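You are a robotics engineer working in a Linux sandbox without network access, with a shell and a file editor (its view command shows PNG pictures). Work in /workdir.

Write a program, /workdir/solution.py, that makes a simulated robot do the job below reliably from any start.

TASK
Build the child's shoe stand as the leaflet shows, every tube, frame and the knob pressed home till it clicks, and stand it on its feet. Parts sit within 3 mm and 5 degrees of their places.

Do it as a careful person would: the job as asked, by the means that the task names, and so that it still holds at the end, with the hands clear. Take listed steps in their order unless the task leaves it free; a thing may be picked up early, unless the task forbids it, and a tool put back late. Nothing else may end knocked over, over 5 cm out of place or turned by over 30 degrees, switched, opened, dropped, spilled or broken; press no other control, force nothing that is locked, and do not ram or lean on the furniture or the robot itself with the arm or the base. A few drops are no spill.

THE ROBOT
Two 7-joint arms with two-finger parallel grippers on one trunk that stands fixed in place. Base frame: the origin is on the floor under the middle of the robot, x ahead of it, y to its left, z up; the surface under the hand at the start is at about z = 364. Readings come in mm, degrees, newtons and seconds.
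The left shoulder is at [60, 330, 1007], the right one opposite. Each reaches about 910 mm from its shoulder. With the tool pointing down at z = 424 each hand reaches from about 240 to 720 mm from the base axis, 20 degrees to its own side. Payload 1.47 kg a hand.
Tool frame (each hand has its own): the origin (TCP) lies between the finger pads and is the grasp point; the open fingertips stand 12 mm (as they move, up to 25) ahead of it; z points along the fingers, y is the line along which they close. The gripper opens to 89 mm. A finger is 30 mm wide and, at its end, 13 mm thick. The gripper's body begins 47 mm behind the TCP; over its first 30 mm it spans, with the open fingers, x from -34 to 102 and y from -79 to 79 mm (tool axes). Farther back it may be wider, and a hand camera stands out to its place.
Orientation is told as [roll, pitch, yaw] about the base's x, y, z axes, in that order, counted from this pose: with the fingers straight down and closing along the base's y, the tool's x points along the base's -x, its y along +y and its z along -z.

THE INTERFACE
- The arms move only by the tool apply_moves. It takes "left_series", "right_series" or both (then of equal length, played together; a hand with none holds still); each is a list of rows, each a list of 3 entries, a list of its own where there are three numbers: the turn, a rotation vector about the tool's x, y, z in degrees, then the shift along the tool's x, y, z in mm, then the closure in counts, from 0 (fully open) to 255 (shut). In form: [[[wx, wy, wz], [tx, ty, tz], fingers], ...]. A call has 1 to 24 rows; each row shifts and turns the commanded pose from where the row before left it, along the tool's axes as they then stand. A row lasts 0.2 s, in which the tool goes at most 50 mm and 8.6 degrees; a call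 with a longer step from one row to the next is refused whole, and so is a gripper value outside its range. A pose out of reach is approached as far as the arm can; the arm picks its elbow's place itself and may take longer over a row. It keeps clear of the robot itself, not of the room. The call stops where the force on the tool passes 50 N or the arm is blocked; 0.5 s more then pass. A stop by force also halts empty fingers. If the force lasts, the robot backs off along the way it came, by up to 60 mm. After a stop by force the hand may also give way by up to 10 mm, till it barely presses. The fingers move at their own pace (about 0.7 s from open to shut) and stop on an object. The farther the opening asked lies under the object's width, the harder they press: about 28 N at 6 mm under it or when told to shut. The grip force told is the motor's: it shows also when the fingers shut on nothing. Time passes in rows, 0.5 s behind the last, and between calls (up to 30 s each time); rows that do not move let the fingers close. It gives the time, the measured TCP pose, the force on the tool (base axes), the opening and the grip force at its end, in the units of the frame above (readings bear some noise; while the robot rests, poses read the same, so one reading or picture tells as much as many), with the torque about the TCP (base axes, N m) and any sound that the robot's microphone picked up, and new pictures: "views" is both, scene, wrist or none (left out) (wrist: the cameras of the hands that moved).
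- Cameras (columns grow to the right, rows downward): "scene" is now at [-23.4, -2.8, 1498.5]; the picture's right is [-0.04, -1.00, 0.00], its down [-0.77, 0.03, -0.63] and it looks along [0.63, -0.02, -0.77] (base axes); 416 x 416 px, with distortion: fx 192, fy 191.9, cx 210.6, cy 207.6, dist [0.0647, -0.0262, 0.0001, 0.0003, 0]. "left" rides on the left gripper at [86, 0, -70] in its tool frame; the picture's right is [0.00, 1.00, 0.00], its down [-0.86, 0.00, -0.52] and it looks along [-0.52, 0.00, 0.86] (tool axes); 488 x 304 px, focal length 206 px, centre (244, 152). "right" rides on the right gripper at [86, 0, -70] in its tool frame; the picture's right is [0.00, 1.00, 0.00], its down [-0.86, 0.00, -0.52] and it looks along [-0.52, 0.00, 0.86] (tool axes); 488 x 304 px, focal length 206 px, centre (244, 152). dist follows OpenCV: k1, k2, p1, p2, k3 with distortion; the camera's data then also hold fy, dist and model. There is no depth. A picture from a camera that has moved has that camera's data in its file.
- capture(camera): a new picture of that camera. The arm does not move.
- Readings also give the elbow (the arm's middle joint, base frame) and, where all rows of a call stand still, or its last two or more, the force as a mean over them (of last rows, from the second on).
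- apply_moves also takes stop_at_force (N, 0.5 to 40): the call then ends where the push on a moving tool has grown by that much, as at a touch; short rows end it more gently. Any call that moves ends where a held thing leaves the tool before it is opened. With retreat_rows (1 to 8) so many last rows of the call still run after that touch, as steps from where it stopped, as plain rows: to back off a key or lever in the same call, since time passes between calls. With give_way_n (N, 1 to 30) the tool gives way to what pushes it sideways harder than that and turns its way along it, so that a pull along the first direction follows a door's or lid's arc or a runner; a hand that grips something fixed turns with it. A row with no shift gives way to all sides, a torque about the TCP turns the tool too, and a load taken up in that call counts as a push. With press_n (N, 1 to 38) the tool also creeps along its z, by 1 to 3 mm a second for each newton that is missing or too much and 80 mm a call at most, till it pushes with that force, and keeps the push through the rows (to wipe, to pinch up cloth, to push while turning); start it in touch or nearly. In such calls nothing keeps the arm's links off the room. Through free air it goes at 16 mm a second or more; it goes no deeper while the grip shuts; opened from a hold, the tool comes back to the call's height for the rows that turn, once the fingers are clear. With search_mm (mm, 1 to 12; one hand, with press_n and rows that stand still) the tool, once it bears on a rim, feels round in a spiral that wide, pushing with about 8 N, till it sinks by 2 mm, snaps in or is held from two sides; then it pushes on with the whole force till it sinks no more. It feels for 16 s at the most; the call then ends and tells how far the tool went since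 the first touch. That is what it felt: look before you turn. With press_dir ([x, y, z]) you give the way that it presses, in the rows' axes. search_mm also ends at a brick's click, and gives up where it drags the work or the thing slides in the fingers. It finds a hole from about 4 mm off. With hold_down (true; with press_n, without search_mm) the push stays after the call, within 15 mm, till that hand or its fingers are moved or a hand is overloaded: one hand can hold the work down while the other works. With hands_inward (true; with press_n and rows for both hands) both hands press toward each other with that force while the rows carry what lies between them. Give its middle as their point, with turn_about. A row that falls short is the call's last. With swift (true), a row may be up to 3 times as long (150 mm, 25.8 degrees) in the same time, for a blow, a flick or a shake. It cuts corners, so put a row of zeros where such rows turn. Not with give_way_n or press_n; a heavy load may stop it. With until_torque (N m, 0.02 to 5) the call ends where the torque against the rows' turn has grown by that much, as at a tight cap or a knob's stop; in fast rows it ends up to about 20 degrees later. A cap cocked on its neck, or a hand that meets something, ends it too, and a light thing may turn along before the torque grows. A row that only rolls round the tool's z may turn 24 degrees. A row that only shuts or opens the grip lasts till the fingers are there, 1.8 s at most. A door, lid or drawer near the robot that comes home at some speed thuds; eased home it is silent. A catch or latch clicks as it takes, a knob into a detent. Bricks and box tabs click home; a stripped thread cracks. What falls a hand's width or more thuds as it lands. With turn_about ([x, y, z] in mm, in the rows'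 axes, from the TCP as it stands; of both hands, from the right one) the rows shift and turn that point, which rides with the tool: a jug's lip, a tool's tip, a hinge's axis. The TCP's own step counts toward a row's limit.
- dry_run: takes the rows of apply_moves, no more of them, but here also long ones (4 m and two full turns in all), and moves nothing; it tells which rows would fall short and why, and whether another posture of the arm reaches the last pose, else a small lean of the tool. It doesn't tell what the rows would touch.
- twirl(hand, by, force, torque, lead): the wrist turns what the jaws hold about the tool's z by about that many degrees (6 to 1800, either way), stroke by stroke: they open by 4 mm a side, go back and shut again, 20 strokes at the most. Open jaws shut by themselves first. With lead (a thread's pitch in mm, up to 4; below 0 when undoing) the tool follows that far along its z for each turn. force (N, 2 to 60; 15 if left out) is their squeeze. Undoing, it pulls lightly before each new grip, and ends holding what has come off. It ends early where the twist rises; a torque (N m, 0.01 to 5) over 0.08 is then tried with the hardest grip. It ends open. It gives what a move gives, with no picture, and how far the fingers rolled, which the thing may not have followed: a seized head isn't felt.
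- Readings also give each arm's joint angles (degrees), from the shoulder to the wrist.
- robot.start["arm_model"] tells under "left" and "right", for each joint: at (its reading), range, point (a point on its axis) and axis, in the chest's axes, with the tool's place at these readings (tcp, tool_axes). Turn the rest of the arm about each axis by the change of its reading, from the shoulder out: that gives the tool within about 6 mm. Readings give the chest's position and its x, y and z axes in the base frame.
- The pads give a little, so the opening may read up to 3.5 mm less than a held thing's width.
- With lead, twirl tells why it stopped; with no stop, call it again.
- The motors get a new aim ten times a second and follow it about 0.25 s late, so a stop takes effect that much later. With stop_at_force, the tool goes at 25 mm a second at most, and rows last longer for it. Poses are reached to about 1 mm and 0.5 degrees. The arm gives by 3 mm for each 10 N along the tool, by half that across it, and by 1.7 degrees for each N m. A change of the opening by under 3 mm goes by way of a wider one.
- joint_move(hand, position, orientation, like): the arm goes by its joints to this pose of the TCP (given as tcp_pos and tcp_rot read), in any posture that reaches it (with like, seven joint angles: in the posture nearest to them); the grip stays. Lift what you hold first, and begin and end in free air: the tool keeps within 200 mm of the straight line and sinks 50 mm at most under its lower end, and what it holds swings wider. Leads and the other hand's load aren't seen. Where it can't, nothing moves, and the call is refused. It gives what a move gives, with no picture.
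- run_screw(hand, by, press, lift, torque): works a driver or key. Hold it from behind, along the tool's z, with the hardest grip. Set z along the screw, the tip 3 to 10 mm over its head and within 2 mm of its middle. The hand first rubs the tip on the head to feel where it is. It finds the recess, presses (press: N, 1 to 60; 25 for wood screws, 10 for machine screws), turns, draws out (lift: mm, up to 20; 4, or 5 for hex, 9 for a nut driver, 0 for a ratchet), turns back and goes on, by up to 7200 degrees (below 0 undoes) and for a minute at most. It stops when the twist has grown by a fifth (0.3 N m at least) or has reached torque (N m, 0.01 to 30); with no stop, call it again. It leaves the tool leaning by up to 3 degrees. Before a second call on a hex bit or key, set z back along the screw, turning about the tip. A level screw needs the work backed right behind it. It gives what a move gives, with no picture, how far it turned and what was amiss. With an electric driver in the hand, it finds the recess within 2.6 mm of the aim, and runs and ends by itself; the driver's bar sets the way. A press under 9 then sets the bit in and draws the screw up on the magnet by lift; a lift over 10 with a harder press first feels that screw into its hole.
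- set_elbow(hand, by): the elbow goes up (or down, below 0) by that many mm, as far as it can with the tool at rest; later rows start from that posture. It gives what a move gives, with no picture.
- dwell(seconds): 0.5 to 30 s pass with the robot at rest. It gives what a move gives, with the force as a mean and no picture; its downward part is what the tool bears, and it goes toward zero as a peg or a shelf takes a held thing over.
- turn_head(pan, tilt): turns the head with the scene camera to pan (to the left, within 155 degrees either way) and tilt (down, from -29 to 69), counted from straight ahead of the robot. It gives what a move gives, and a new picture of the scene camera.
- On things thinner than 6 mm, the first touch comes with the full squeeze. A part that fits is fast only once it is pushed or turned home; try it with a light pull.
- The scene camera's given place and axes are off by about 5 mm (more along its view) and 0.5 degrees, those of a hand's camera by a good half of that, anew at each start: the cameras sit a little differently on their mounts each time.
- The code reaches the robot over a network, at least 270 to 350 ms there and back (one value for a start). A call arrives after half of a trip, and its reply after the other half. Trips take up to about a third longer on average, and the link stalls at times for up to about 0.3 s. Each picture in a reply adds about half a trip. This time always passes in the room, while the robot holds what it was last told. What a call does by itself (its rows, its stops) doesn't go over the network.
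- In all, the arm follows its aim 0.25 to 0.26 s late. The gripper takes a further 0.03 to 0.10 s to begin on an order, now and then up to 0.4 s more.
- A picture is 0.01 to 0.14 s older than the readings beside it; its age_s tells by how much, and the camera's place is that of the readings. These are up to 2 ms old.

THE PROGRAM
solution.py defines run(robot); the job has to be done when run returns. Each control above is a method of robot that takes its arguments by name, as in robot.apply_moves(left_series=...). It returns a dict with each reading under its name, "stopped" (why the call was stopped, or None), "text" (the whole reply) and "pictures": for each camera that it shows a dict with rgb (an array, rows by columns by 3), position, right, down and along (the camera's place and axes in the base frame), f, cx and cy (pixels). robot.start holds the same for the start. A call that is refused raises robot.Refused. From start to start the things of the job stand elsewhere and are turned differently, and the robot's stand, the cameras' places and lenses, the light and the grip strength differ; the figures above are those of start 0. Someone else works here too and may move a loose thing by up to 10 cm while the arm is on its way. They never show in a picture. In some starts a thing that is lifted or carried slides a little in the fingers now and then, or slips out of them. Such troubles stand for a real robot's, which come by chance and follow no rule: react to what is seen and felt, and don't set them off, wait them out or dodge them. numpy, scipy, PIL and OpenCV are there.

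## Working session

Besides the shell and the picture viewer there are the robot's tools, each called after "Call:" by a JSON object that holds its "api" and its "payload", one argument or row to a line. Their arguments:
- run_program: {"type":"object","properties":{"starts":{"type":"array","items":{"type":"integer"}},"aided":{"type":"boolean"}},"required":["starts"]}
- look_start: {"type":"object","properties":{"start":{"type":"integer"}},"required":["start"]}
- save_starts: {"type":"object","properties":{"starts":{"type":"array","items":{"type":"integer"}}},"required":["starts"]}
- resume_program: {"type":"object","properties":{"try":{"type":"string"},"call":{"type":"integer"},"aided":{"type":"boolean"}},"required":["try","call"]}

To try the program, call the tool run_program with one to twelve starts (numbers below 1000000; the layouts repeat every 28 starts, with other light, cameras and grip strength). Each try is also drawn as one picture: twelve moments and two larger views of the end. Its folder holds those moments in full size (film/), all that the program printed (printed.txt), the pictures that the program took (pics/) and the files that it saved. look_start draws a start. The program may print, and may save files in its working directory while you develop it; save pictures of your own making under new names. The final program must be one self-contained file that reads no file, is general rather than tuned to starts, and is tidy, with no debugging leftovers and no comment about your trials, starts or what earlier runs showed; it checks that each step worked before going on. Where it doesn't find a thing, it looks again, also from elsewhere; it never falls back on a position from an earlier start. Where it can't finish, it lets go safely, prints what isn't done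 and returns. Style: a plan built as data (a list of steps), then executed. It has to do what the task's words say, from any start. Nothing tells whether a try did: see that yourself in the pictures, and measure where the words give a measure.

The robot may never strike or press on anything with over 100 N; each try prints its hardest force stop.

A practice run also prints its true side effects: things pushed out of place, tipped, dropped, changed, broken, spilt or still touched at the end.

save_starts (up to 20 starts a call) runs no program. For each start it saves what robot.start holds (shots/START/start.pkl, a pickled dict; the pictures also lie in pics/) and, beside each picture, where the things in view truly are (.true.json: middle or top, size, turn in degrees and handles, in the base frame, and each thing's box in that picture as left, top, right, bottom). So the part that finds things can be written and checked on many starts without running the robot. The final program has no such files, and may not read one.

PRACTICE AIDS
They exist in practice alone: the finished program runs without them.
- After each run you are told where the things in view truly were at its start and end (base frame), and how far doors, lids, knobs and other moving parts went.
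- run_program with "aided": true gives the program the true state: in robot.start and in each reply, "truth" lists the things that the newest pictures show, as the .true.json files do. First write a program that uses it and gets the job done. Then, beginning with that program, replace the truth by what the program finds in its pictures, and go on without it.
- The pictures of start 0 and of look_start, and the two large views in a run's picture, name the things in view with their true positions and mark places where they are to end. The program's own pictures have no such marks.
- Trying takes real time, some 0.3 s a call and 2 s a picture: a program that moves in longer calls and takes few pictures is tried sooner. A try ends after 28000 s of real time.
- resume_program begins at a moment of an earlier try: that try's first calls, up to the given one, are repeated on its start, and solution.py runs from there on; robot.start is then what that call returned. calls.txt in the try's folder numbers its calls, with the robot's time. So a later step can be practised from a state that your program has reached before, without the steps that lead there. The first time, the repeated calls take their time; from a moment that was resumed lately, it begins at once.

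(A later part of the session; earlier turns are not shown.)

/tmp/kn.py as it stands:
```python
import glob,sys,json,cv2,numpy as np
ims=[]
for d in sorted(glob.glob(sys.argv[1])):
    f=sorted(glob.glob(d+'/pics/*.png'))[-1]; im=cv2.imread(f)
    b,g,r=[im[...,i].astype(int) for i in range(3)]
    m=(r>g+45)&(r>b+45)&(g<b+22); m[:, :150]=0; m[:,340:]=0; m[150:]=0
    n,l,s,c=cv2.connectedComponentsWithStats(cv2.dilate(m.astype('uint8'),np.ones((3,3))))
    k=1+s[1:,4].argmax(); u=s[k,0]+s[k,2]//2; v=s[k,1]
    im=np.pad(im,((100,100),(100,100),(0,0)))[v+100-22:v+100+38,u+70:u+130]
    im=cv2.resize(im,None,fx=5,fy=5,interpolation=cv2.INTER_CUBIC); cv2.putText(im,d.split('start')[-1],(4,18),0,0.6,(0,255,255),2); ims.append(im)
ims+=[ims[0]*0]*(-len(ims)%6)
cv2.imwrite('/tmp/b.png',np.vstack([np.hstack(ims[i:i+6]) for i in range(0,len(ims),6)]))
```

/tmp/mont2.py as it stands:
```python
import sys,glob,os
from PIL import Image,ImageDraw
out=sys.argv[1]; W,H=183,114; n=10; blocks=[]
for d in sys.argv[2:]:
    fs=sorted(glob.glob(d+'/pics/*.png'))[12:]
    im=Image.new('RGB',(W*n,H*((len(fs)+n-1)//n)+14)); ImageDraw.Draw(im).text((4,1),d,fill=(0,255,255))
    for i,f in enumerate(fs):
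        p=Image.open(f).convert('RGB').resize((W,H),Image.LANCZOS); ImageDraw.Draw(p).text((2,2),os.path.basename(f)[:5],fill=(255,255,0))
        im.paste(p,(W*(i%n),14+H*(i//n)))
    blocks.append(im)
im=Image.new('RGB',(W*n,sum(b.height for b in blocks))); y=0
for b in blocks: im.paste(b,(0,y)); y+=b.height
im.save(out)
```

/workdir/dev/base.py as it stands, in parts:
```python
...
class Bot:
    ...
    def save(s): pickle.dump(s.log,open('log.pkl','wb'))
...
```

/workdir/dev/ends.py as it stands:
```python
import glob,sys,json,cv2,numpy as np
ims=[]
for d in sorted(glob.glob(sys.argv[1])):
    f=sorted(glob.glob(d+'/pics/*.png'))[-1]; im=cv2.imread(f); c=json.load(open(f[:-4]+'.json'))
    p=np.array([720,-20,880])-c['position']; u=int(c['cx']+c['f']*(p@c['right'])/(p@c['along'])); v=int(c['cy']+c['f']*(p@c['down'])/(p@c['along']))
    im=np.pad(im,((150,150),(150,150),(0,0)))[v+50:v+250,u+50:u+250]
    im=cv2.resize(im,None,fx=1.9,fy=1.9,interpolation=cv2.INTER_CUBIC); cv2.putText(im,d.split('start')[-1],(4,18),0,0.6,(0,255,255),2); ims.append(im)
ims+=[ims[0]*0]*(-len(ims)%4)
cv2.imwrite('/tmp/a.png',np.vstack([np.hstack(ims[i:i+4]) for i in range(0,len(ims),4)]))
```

```bash
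cd /workdir; python dev/ends.py 'runs/036*'; python /tmp/kn.py 'runs/036*'; for d in runs/036*; do echo -n "${d: -5} "; ls $d/pics/*.png | xargs -n1 basename | tail -n +13 | awk -F'[_.]' '{n=$1+0; if(p) printf "%d%s ", n-p, substr($2,1,1); p=n} END{print ""}'; done; python /tmp/mont2.py /tmp/c.png runs/036_start60013 runs/036_start60014 runs/036_start60019;  python /tmp/mont2.py /tmp/d.png runs/036_start60018 runs/036_start60021 runs/036_start60023
```

```text
60013 7r 3r 6r 6l 10l 8l 11l 10l 8l 8l 8l 9l 7l 9l 5l 7l 3l 4l 6r 3r 3r 10r 9r 6r 10r 8r 10r 8r 9r 9r 8r 4r 6r 2r 5r 3r 8r 2r 5r 3r 10r 7r 15r 4r 9r 7r 
60014 9l 3l 6l 4l 8l 11l 7l 10l 10l 11l 6l 10l 10l 8l 5l 5l 3l 6l 3l 10l 11r 10r 9r 7r 8r 7r 10r 8r 9r 5r 5r 2r 5r 3r 10r 2r 6r 4r 7r 5r 12r 14r 4l 9l 2l 7l 
60015 7l 2l 6l 4l 11l 9l 10l 8l 10l 10l 8l 9l 9l 9l 5l 5l 2l 6l 3l 9l 11r 7r 10r 8r 10r 6r 10r 8r 10r 4r 6r 2r 6r 3r 8r 7r 5r 9r 6r 
60016 8l 3l 6l 4l 10l 9l 9l 10l 11l 8l 9l 9l 10l 7l 5l 8l 2l 7l 5r 7r 3r 4r 9r 9r 8r 7r 10r 7r 9r 7r 8r 5r 7r 2r 5r 4r 7r 9r 4l 9l 2l 7l 
60017 6l 3l 6l 4l 8l 11l 7l 9l 10l 8l 8l 8l 9l 10l 5l 6l 3l 6l 6r 6r 4r 3r 8r 7r 10r 7r 9r 8r 10r 8r 10r 4r 6r 3r 6r 4r 8r 8r 5r 9r 6r 
60018 9l 2l 6l 4l 7l 9l 7l 10l 9l 8l 9l 10l 9l 10l 4l 6l 2l 6l 3l 9l 2l 7l 6r 10r 3r 3r 10r 6r 8r 7r 9r 7r 8r 10r 7r 5r 3r 3r 5r 3r 5r 3r 7r 10r 4l 9l 7l 
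60019 9l 3l 6l 4l 10l 11l 9l 11l 8l 43l 9l 8l 10l 7l 9l 5l 7l 2l 7l 5r 9r 3r 3r 9r 10r 9r 8r 8r 8r 9r 8r 8r 4r 8r 3r 7r 4r 8r 9r 5l 9l 6l 
60020 5l 3l 6l 4l 9l 11l 9l 11l 7l 10l 9l 10l 9l 10l 5l 6l 2l 8l 5r 9r 4r 3r 10r 8r 8r 8r 9r 9r 8r 9r 9r 4r 7r 3r 5r 3r 8r 8r 4l 9l 7l 
60021 7l 2l 6l 4l 9l 9l 11l 10l 8l 11l 8l 10l 7l 10l 5l 7l 2l 6l 3l 8l 10r 6r 10r 10r 9r 7r 8r 7r 9r 5r 7r 4r 6r 3r 7r 5r 5r 3r 7r 3r 5r 3r 7r 10r 4l 10l 7l 
60022 8l 3l 6l 4l 8l 11l 10l 11l 9l 10l 8l 9l 10l 10l 4l 6l 2l 8l 3l 8l 11r 7r 10r 9r 10r 8r 10r 7r 10r 4r 7r 2r 5r 3r 8r 9r 5r 9l 6l 
60023 9l 3l 6l 4l 8l 8l 8l 9l 10l 11l 8l 10l 7l 9l 5l 8l 2l 8l 5r 9r 10r 10r 8r 8r 9r 6r 9r 7r 9r 4r 6r 2r 5r 3r 7r 2r 6r 3r 10r 7r 5r 9r 2r 6r 
60024 6l 3l 6l 4l 9l 9l 10l 8l 8l 10l 8l 10l 10l 9l 4l 7l 2l 6l 3l 8l 10r 9r 8r 9r 9r 7r 9r 9r 10r 5r 5r 2r 6r 4r 7r 10r 4l 9l 7l 
```

View /tmp/a.png

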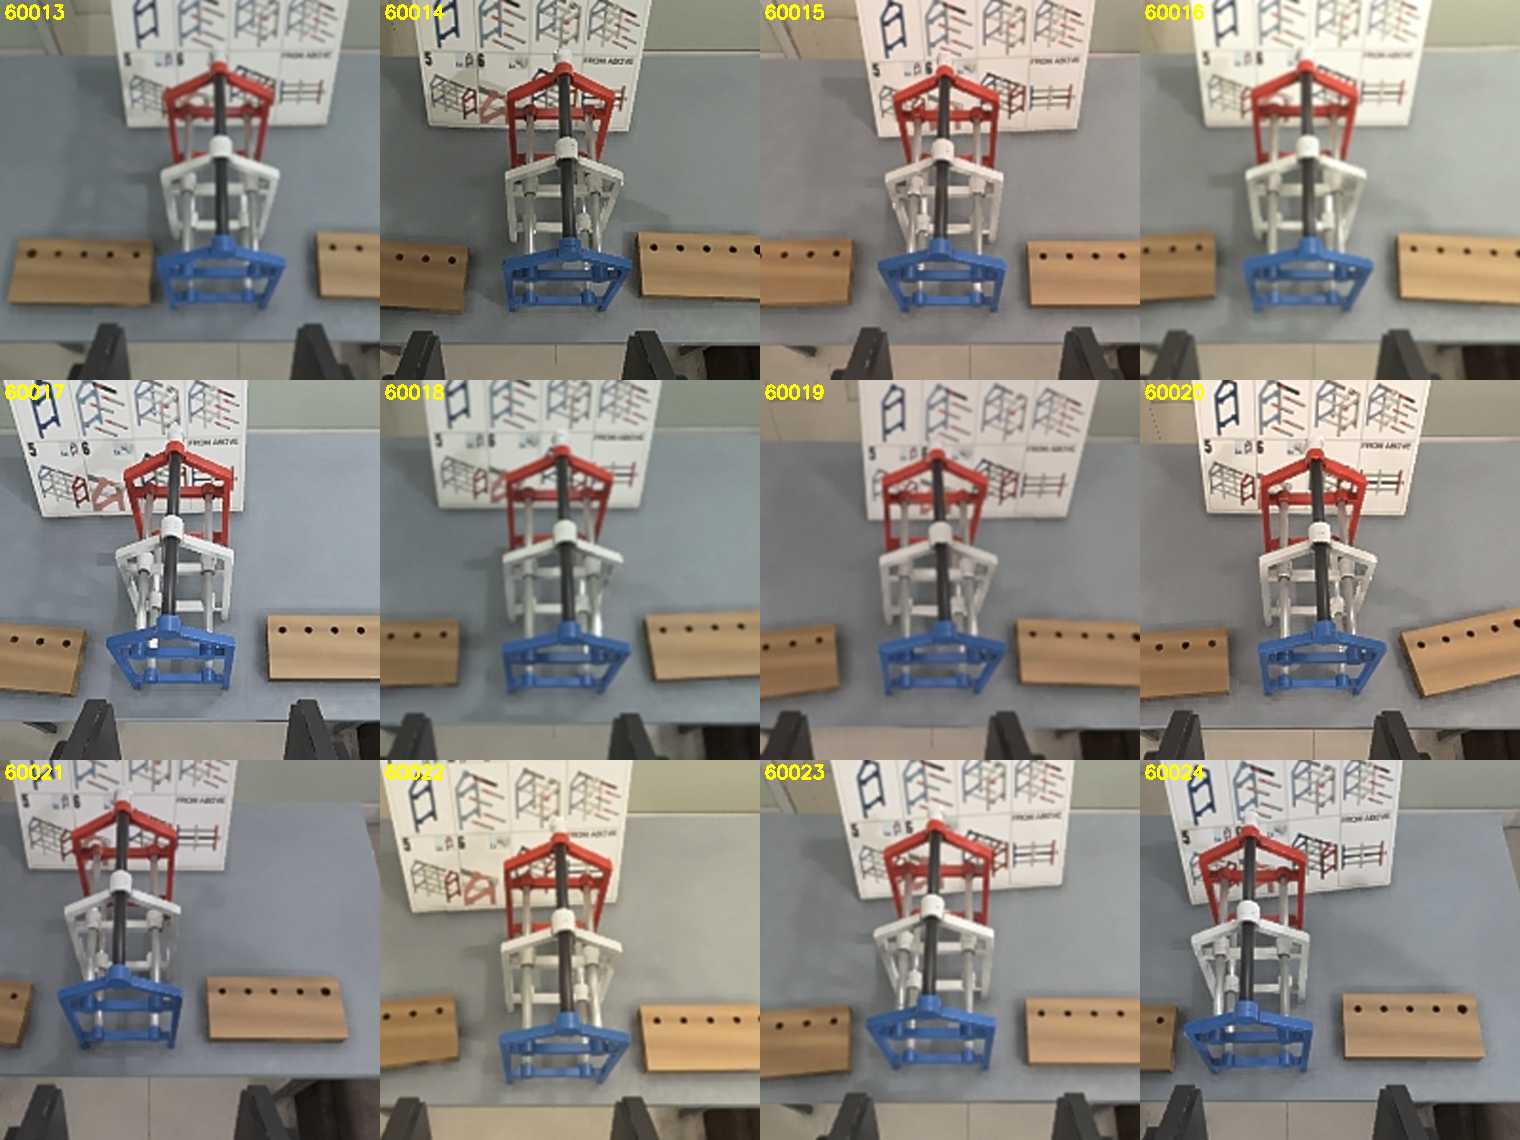

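View /tmp/b.png

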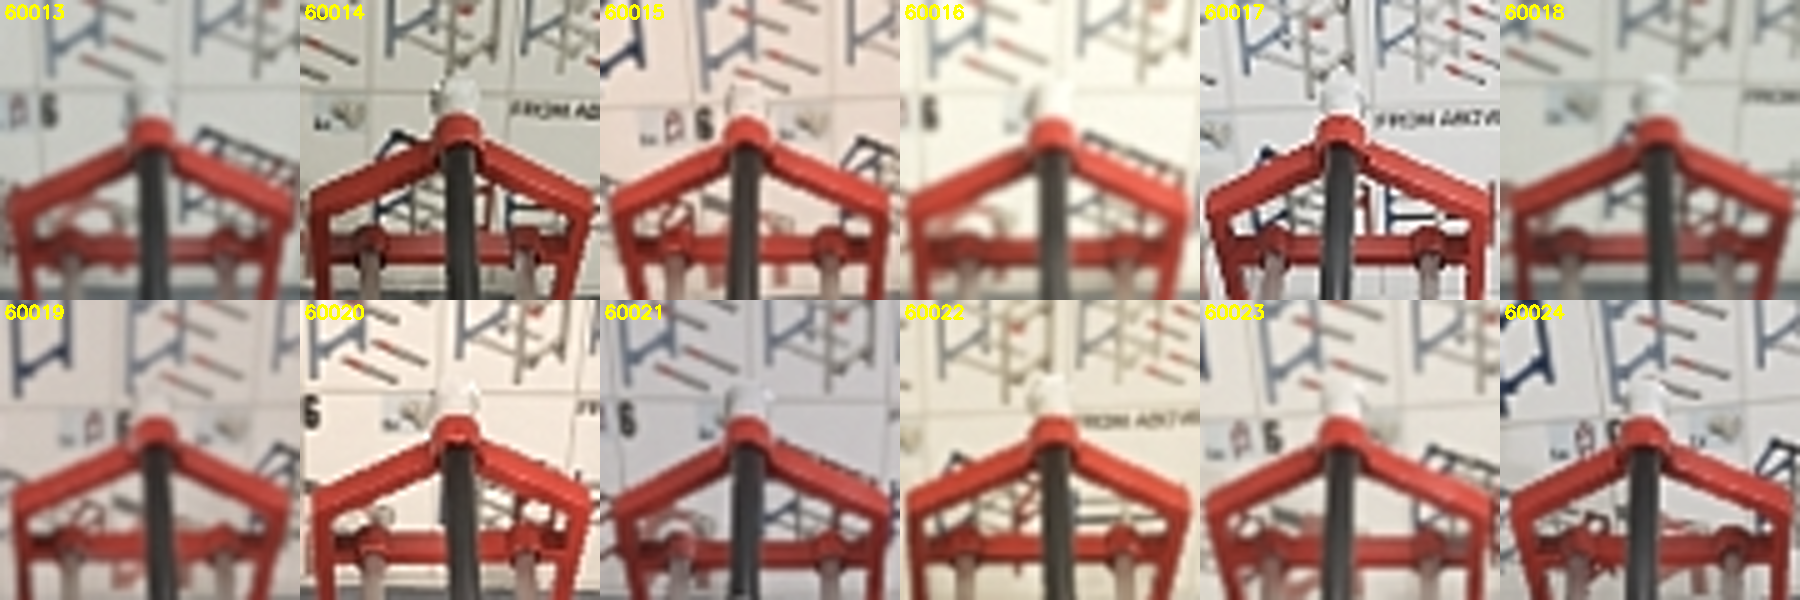

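View /tmp/c.png

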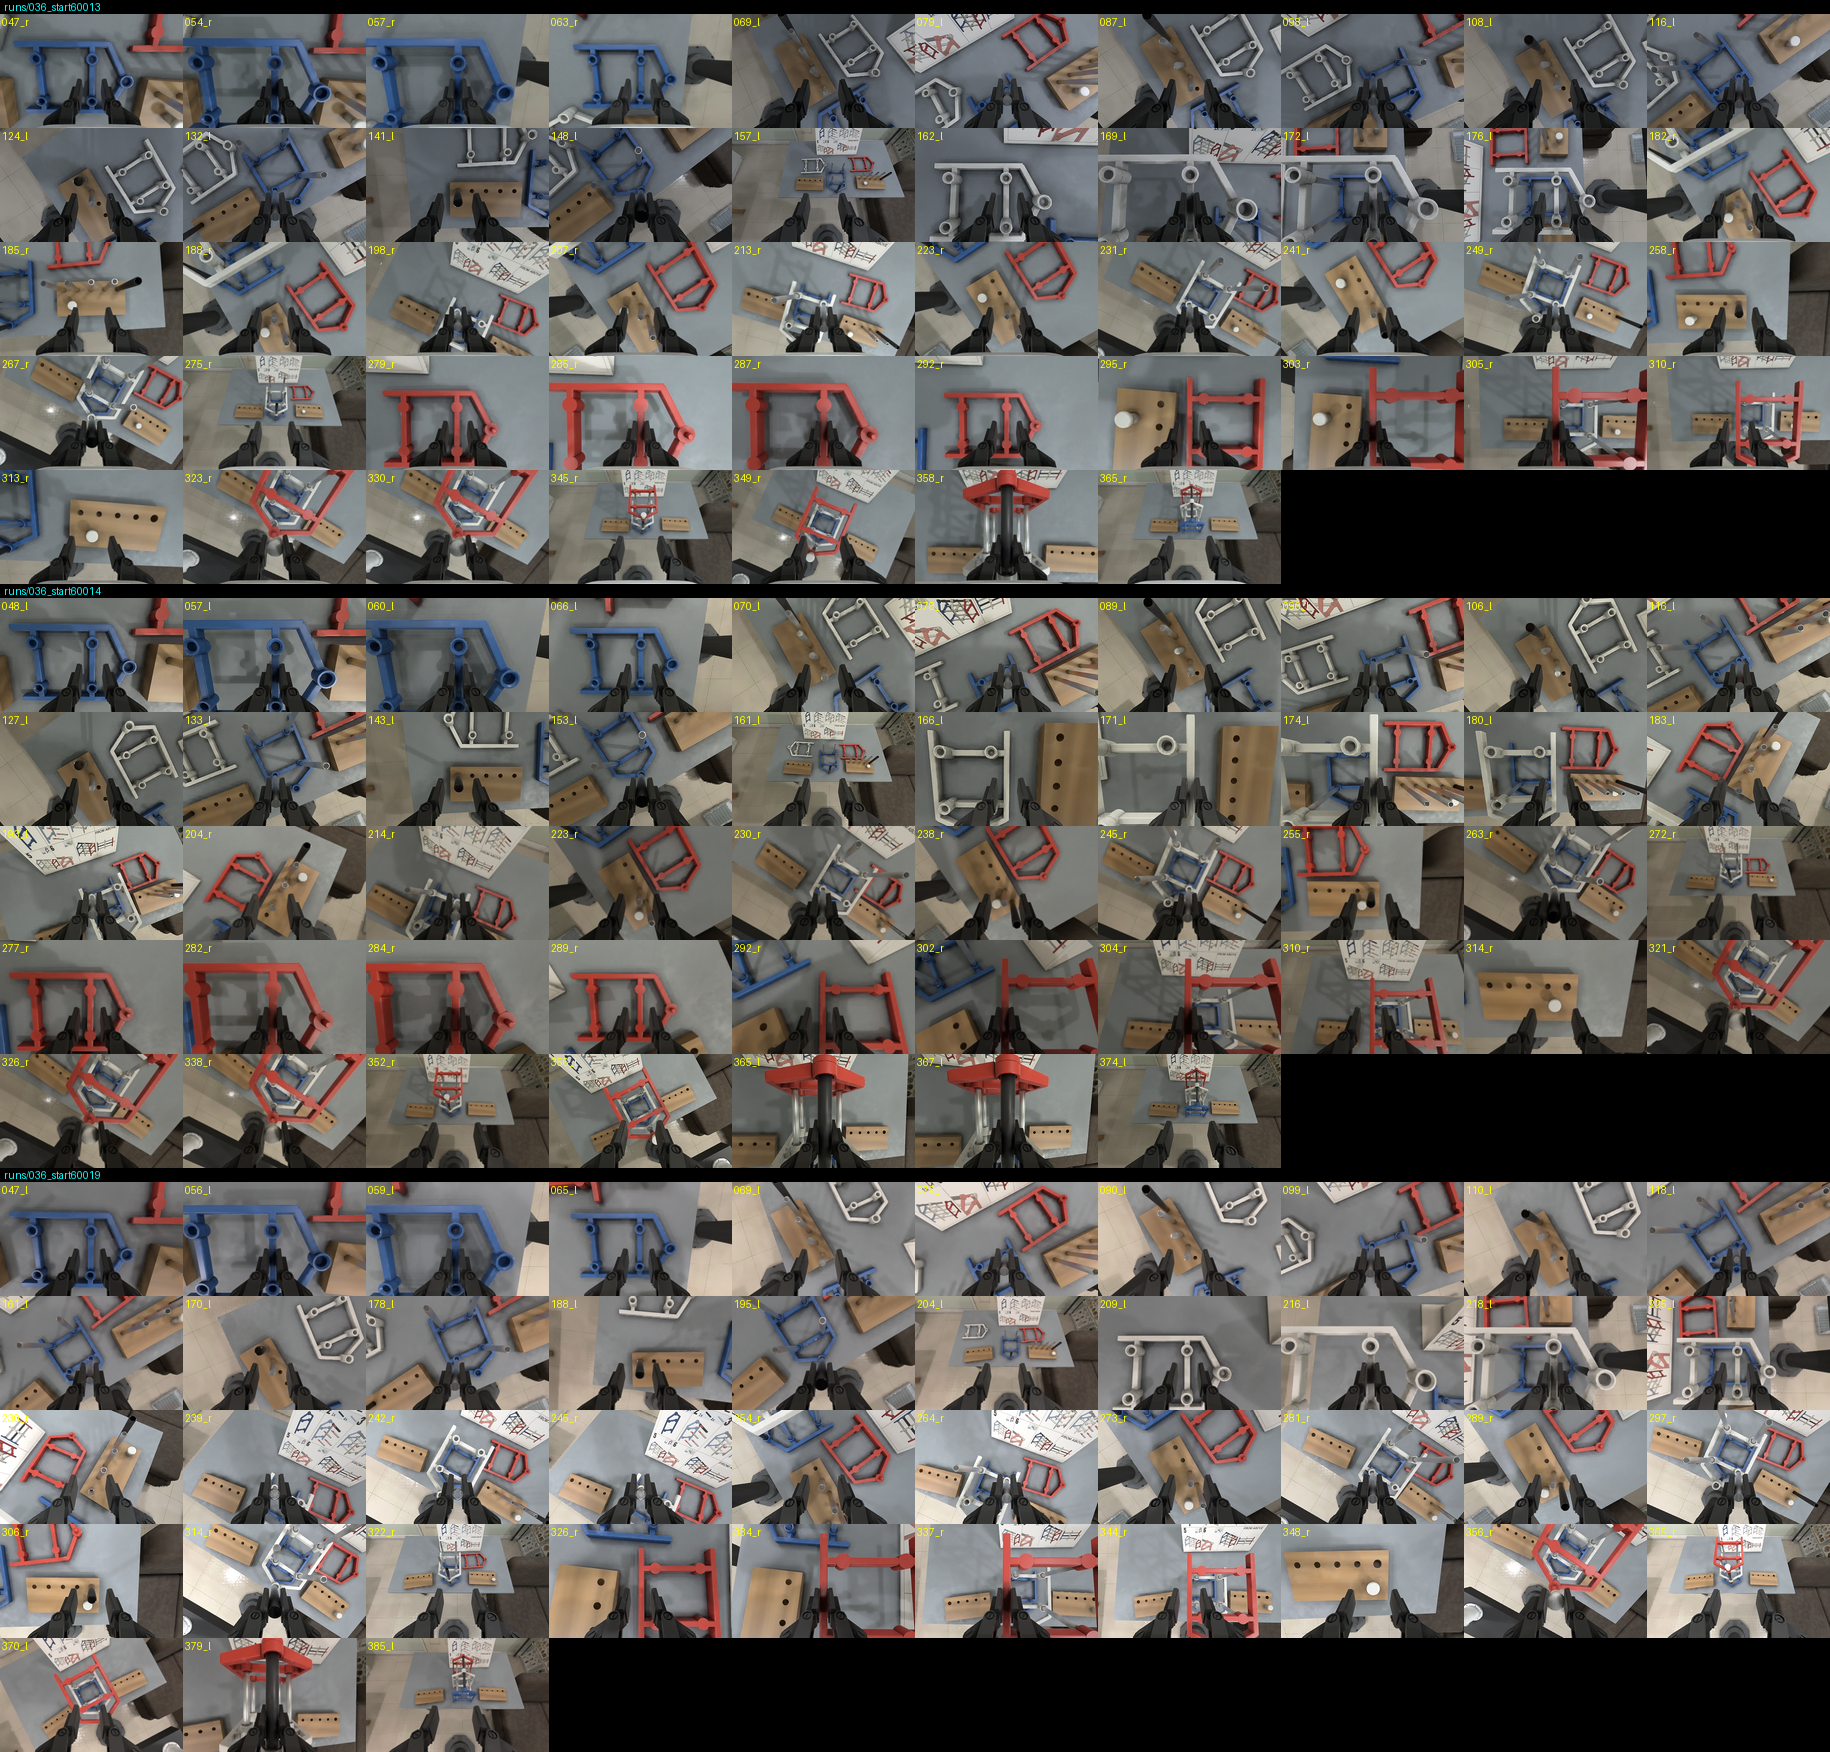

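View /tmp/d.png

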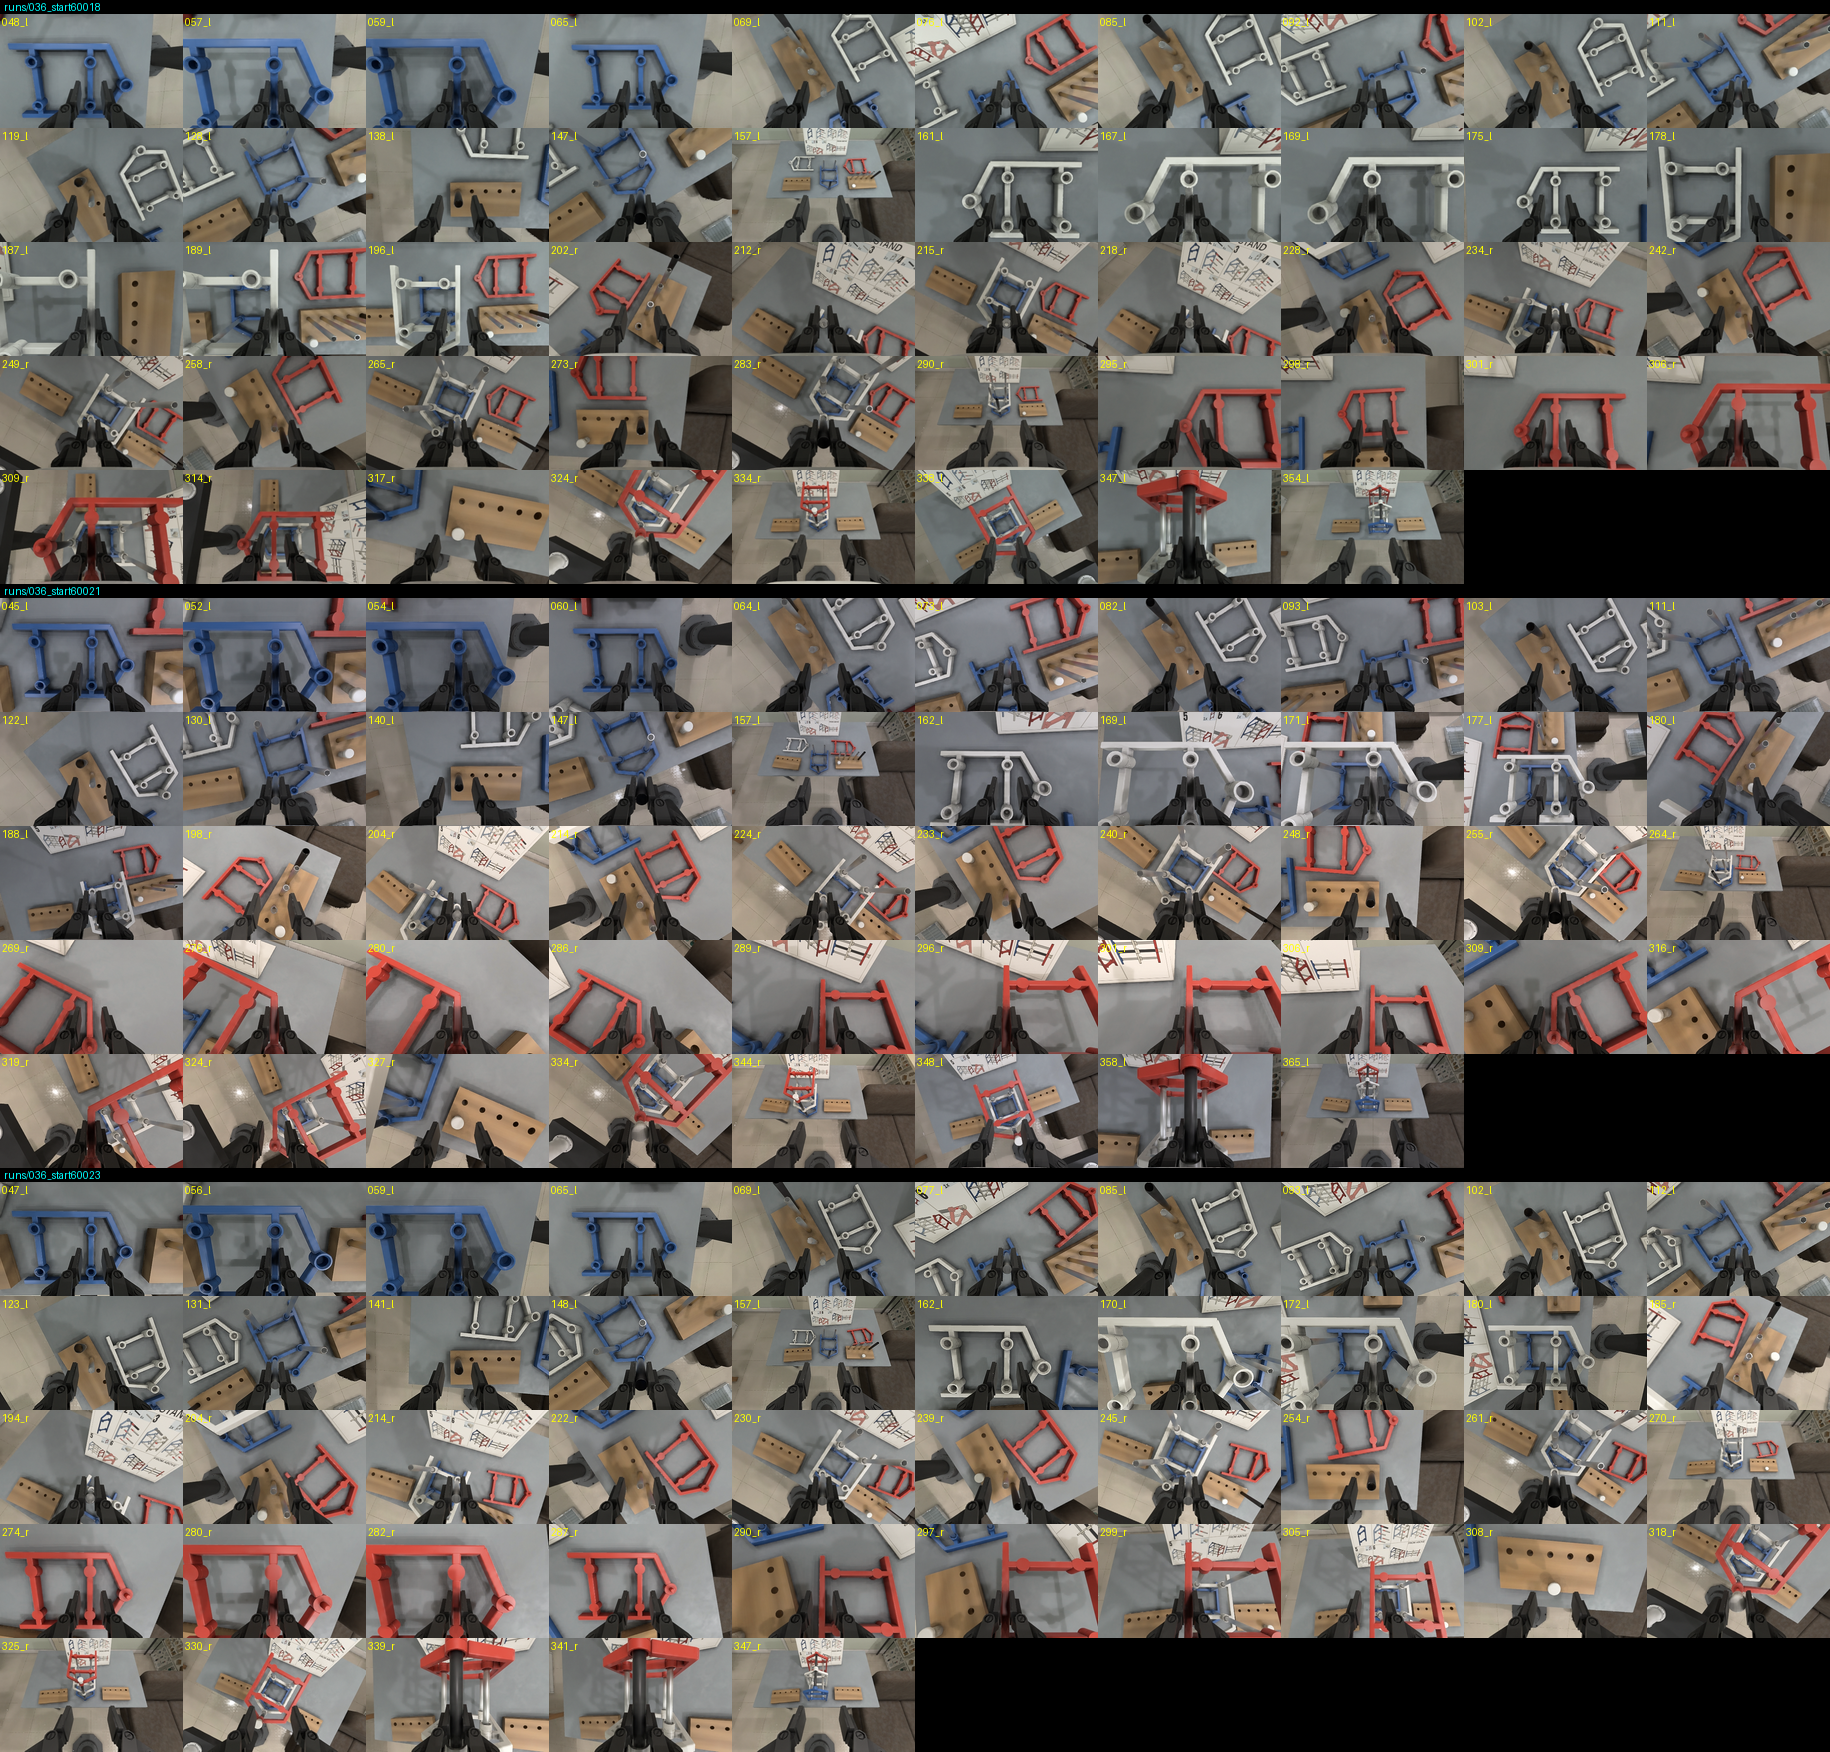

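```bash
cd /workdir && ls runs/036_start60019/film; sed -n '92,145p' runs/036_start60019/calls.txt | awk '{printf "%s:%s:%s ", $1,$2,substr($4,1,5)}'; echo; python - <<'E'
from PIL import Image
import glob
fs=sorted(glob.glob('runs/036_start60019/film/*.png'))[5:9]
ims=[Image.open(f).convert('RGB') for f in fs]
ims=[i.crop((90,110,330,300)).resize((480,380),Image.LANCZOS) for i in ims]
o=Image.new('RGB',(480*len(ims),380))
for k,i in enumerate(ims): o.paste(i,(480*k,0))
o.save('/tmp/c.png'); print(fs)
E
```

```text
00_0s.png
01_31s.png
02_68s.png
03_103s.png
04_131s.png
05_167s.png
06_225s.png
07_282s.png
08_349s.png
09_436s.png
10_569s.png
11_689s.png
92:196.9:dry_r 93:201.0:apply 94:201.4:captu 95:203.0:apply 96:207.2:apply 97:209.5:dry_r 98:213.2:apply 99:217.2:apply 100:219.7:apply 101:220.7:apply 102:221.8:apply 103:222.9:apply 104:224.6:apply 105:225.9:apply 106:227.4:apply 107:231.3:apply 108:233.1:joint 109:233.7:dry_r 110:237.7:apply 111:243.4:apply 112:244.5:apply 113:248.1:apply 114:250.5:dry_r 115:255.0:apply 116:259.1:apply 117:261.5:apply 118:262.6:apply 119:263.7:apply 120:266.2:apply 121:267.7:apply 122:270.0:apply 123:274.5:apply 124:276.8:joint 125:277.3:dry_r 126:281.4:apply 127:284.3:apply 128:286.4:apply 129:287.0:dry_r 130:290.3:apply 131:290.6:captu 132:292.3:apply 133:293.5:apply 134:296.6:apply 135:298.1:apply 136:299.6:apply 137:300.1:dry_r 138:304.3:apply 139:304.6:captu 140:306.0:apply 141:309.1:apply 142:310.6:apply 143:312.4:apply 144:312.9:dry_r 145:316.8:apply 
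['runs/036_start60019/film/05_167s.png', 'runs/036_start60019/film/06_225s.png', 'runs/036_start60019/film/07_282s.png', 'runs/036_start60019/film/08_349s.png']
```

View /tmp/c.png

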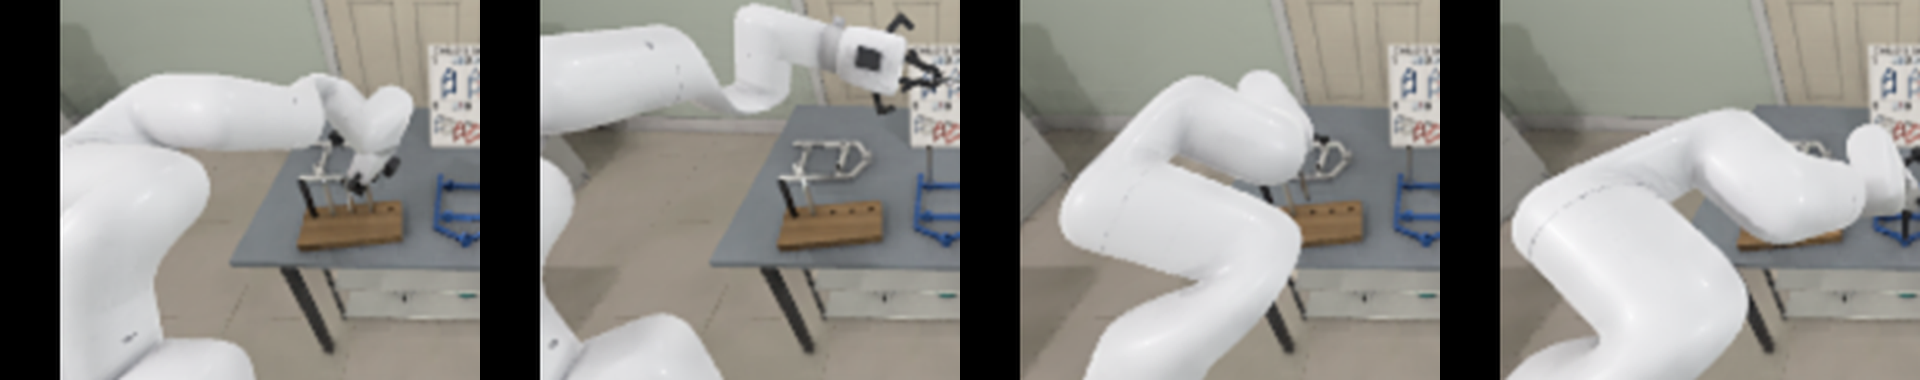

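Call:
{"api": "run_program", "payload": {
  "starts": [60025,60026,60027,60028]
}}

```text
start 60025: the program ran to its end; ended at 556 s after 294 calls; force stops 0; side effects: none; picture: runs/037_start60025/film.png
truly, at the start (base frame, mm): blue side frame middle [673.0, 4.0, 750.0], turned -87.0 degrees; shelf tube middle [634.0, 197.0, 815.0], turned -99.0 degrees; shelf tube middle [641.0, 243.0, 815.0], turned -99.0 degrees; shelf tube middle [649.0, 289.0, 815.0], turned -99.0 degrees; shelf tube middle [656.0, 336.0, 815.0], turned -99.0 degrees; handrail tube middle [664.0, 382.0, 815.0], turned -99.0 degrees; white middle frame middle [806.0, 253.0, 755.0], turned -87.0 degrees; shelf tube middle [654.0, -182.0, 815.0], turned -87.0 degrees; shelf tube middle [657.0, -229.0, 815.0], turned -87.0 degrees; shelf tube middle [659.0, -276.0, 815.0], turned -87.0 degrees; shelf tube middle [662.0, -323.0, 815.0], turned -87.0 degrees; handrail tube middle [664.0, -370.0, 815.0], turned -87.0 degrees; red side frame middle [836.0, -226.0, 755.0], turned -87.0 degrees; hanging knob middle [625.0, -329.0, 782.0], turned -91.0 degrees; parts board middle [629.0, -277.0, 753.0], turned -87.0 degrees
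truly, at the end (base frame, mm): blue side frame middle [571.0, 6.0, 865.0], turned 137.0 degrees; shelf tube middle [639.0, -42.0, 785.0], turned -90.0 degrees; shelf tube middle [640.0, 54.0, 785.0], turned -90.0 degrees; shelf tube middle [639.0, -42.0, 900.0], turned 89.0 degrees; shelf tube middle [640.0, 54.0, 900.0], turned -90.0 degrees; handrail tube middle [639.0, 6.0, 975.0], turned -90.0 degrees; white middle frame middle [712.0, 6.0, 865.0], turned -109.0 degrees; shelf tube middle [785.0, -42.0, 785.0], turned -90.0 degrees; shelf tube middle [786.0, 53.0, 900.0], turned -90.0 degrees; shelf tube middle [785.0, -43.0, 900.0], turned -90.0 degrees; handrail tube middle [786.0, 5.0, 975.0], turned -90.0 degrees; red side frame middle [858.0, 5.0, 865.0], turned 102.0 degrees; hanging knob middle [877.0, 5.0, 975.0], turned -90.0 degrees; parts board middle [619.0, 294.0, 753.0], turned -99.0 degrees; parts board middle [629.0, -277.0, 753.0], turned -87.0 degrees
The shoe stand is built and stands on its feet.

start 60026: the program ran to its end; ended at 564 s after 300 calls; force stops 0; side effects: none; picture: runs/037_start60026/film.png
truly, at the start (base frame, mm): blue side frame middle [676.0, -3.0, 750.0], turned -80.0 degrees; shelf tube middle [638.0, 185.0, 815.0], turned -99.0 degrees; shelf tube middle [645.0, 231.0, 815.0], turned -99.0 degrees; shelf tube middle [653.0, 278.0, 815.0], turned -99.0 degrees; shelf tube middle [660.0, 324.0, 815.0], turned -99.0 degrees; handrail tube middle [667.0, 371.0, 815.0], turned -99.0 degrees; white middle frame middle [823.0, 301.0, 755.0], turned 88.0 degrees; shelf tube middle [669.0, -190.0, 815.0], turned -82.0 degrees; shelf tube middle [675.0, -237.0, 815.0], turned -82.0 degrees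; shelf tube middle [681.0, -283.0, 815.0], turned -82.0 degrees; shelf tube middle [688.0, -330.0, 815.0], turned -82.0 degrees; handrail tube middle [694.0, -376.0, 815.0], turned -82.0 degrees; red side frame middle [870.0, -341.0, 755.0], turned 82.0 degrees; hanging knob middle [611.0, -329.0, 782.0], turned -12.0 degrees
truly, at the end (base frame, mm): blue side frame middle [572.0, -6.0, 865.0], turned 74.0 degrees; shelf tube middle [640.0, -55.0, 785.0], turned -89.0 degrees; shelf tube middle [641.0, 41.0, 785.0], turned -90.0 degrees; shelf tube middle [640.0, -55.0, 900.0], turned 88.0 degrees; shelf tube middle [641.0, 41.0, 900.0], turned -90.0 degrees; handrail tube middle [641.0, -7.0, 975.0], turned -90.0 degrees; white middle frame middle [714.0, -7.0, 865.0], turned 1.0 degrees; shelf tube middle [787.0, 40.0, 785.0], turned -92.0 degrees; shelf tube middle [786.0, -56.0, 785.0], turned -90.0 degrees; shelf tube middle [787.0, 40.0, 900.0], turned -90.0 degrees; shelf tube middle [786.0, -56.0, 900.0], turned -90.0 degrees; handrail tube middle [787.0, -8.0, 975.0], turned -90.0 degrees; red side frame middle [859.0, -8.0, 865.0], turned -16.0 degrees; hanging knob middle [878.0, -8.0, 975.0], turned 90.0 degrees; parts board middle [623.0, 282.0, 753.0], turned -99.0 degrees; parts board middle [652.0, -288.0, 753.0], turned -82.0 degrees
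The shoe stand is built and stands on its feet.

start 60027: the program ran to its end; ended at 651 s after 333 calls; force stops 0; side effects: none; picture: runs/037_start60027/film.png
truly, at the start (base frame, mm): blue side frame middle [660.0, -95.0, 750.0], turned -90.0 degrees; shelf tube middle [628.0, 83.0, 815.0], turned -106.0 degrees; shelf tube middle [641.0, 129.0, 815.0], turned -106.0 degrees; shelf tube middle [653.0, 174.0, 815.0], turned -106.0 degrees; shelf tube middle [666.0, 219.0, 815.0], turned -106.0 degrees; handrail tube middle [679.0, 264.0, 815.0], turned -106.0 degrees; white middle frame middle [840.0, 244.0, 755.0], turned 83.0 degrees; shelf tube middle [678.0, -274.0, 815.0], turned -92.0 degrees; shelf tube middle [676.0, -321.0, 815.0], turned -92.0 degrees; shelf tube middle [674.0, -368.0, 815.0], turned -92.0 degrees; shelf tube middle [673.0, -415.0, 815.0], turned -92.0 degrees; handrail tube middle [671.0, -462.0, 815.0], turned -92.0 degrees; red side frame middle [808.0, -335.0, 755.0], turned -90.0 degrees; hanging knob middle [604.0, -339.0, 782.0], turned -90.0 degrees
truly, at the end (base frame, mm): blue side frame middle [571.0, -60.0, 865.0], turned 74.0 degrees; shelf tube middle [638.0, -108.0, 785.0], turned 88.0 degrees; shelf tube middle [639.0, -12.0, 785.0], turned -90.0 degrees; shelf tube middle [638.0, -108.0, 900.0], turned 89.0 degrees; shelf tube middle [639.0, -12.0, 900.0], turned 89.0 degrees; handrail tube middle [639.0, -60.0, 975.0], turned -91.0 degrees; white middle frame middle [712.0, -61.0, 865.0], turned -62.0 degrees; shelf tube middle [784.0, -110.0, 785.0], turned -91.0 degrees; shelf tube middle [785.0, -14.0, 900.0], turned -91.0 degrees; shelf tube middle [784.0, -110.0,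 900.0], turned -91.0 degrees; handrail tube middle [785.0, -62.0, 975.0], turned -91.0 degrees; red side frame middle [858.0, -62.0, 865.0], turned -17.0 degrees; parts board middle [644.0, -367.0, 753.0], turned -92.0 degrees
The shoe stand is built and stands on its feet.

start 60028: the program ran to its end; ended at 596 s after 297 calls; force stops 0; side effects: none; picture: runs/037_start60028/film.png
truly, at the start (base frame, mm): blue side frame middle [663.0, 40.0, 750.0], turned -85.0 degrees; shelf tube middle [646.0, 242.0, 815.0], turned -86.0 degrees; shelf tube middle [643.0, 288.0, 815.0], turned -86.0 degrees; shelf tube middle [639.0, 335.0, 815.0], turned -86.0 degrees; shelf tube middle [636.0, 382.0, 815.0], turned -86.0 degrees; handrail tube middle [633.0, 429.0, 815.0], turned -86.0 degrees; white middle frame middle [830.0, 357.0, 755.0], turned 107.0 degrees; shelf tube middle [671.0, -135.0, 815.0], turned -91.0 degrees; shelf tube middle [671.0, -182.0, 815.0], turned -91.0 degrees; shelf tube middle [670.0, -229.0, 815.0], turned -91.0 degrees; shelf tube middle [670.0, -276.0, 815.0], turned -91.0 degrees; handrail tube middle [669.0, -323.0, 815.0], turned -91.0 degrees; red side frame middle [833.0, -185.0, 755.0], turned -85.0 degrees; hanging knob middle [601.0, -126.0, 782.0], turned 94.0 degrees
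truly, at the end (base frame, mm): blue side frame middle [572.0, 38.0, 865.0], turned 128.0 degrees; shelf tube middle [640.0, -10.0, 785.0], turned -90.0 degrees; shelf tube middle [640.0, 86.0, 785.0], turned -90.0 degrees; shelf tube middle [640.0, -10.0, 900.0], turned -85.0 degrees; shelf tube middle [640.0, 86.0, 900.0], turned -90.0 degrees; handrail tube middle [640.0, 38.0, 975.0], turned -90.0 degrees; white middle frame middle [713.0, 38.0, 865.0], turned 116.0 degrees; shelf tube middle [786.0, -10.0, 785.0], turned -90.0 degrees; shelf tube middle [786.0, 86.0, 900.0], turned -90.0 degrees; shelf tube middle [786.0, -10.0, 900.0], turned -90.0 degrees; handrail tube middle [786.0, 38.0, 975.0], turned -90.0 degrees; red side frame middle [859.0, 38.0, 865.0], turned -102.0 degrees; hanging knob middle [878.0, 37.0, 975.0], turned 90.0 degrees; parts board middle [609.0, 333.0, 753.0], turned -86.0 degrees
The shoe stand is built and stands on its feet.
```

```bash
cd /workdir; python dev/ends.py 'runs/037*'; python /tmp/kn.py 'runs/037*'; python - <<'E'
from PIL import Image
a=Image.open('/tmp/a.png'); b=Image.open('/tmp/b.png').crop((0,0,1200,300))
o=Image.new('RGB',(a.width,a.height+300)); o.paste(a,(0,0)); o.paste(b,(0,a.height)); o.save('/tmp/d.png')
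E
for d in runs/037*; do echo -n "${d: -5} "; ls $d/pics/*.png | xargs -n1 basename | tail -n +13 | awk -F'[_.]' '{n=$1+0; if(p) printf "%d%s ", n-p, substr($2,1,1); p=n} END{print ""}'; done; python /tmp/mont2.py /tmp/c.png runs/037_start60026 runs/037_start60027 runs/037_start60028; cmp solution.py runs/037_start60028/solution.py && echo "same file"; grep -nE "open\(|truth|DEV|pickle|imwrite|log\(" solution.py | head; grep -n "^import\|^from" solution.py
```

```text
60025 5l 3l 6l 5l 9l 11l 8l 10l 10l 10l 7l 8l 8l 10l 5l 7l 3l 5l 6r 9r 10r 8r 10r 7r 10r 9r 9r 8r 7r 5r 7r 4r 6r 3r 10r 8r 5l 9l 2l 6l 
60026 8l 3l 6l 4l 8l 11l 9l 9l 11l 9l 9l 7l 9l 10l 5l 8l 2l 8l 5r 8r 8r 9r 9r 9r 10r 9r 10r 8r 10r 5r 6r 2r 8r 3r 9r 10r 4r 9r 7r 
60027 7r 3r 6r 6l 9l 8l 7l 9l 8l 10l 7l 8l 8l 8l 5l 4l 2l 6l 3l 9l 2l 7l 6l 5l 6r 3r 3r 7r 9r 7r 8r 8r 10r 7r 10r 7r 10r 4r 3r 3r 5r 2r 5r 3r 6r 3r 7r 3r 10r 9r 4r 9r 7r 
60028 9l 3l 6l 4l 10l 11l 8l 9l 9l 8l 7l 9l 7l 9l 5l 6l 3l 6l 4l 8l 9r 8r 9r 8r 8r 6r 8r 6r 10r 4r 7r 4r 6r 3r 6r 2r 8r 3r 7r 10r 4l 9l 7l 
same file
272:            off = np.log(np.maximum(colours, 1) / colour)
323:    off = np.log(np.maximum(view.sample(view.rgb, pixels), 1) / view.table_colour())
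7:import contextlib
8:import itertools
10:import cv2
11:import numpy as np
12:from scipy.spatial.transform import Rotation
```

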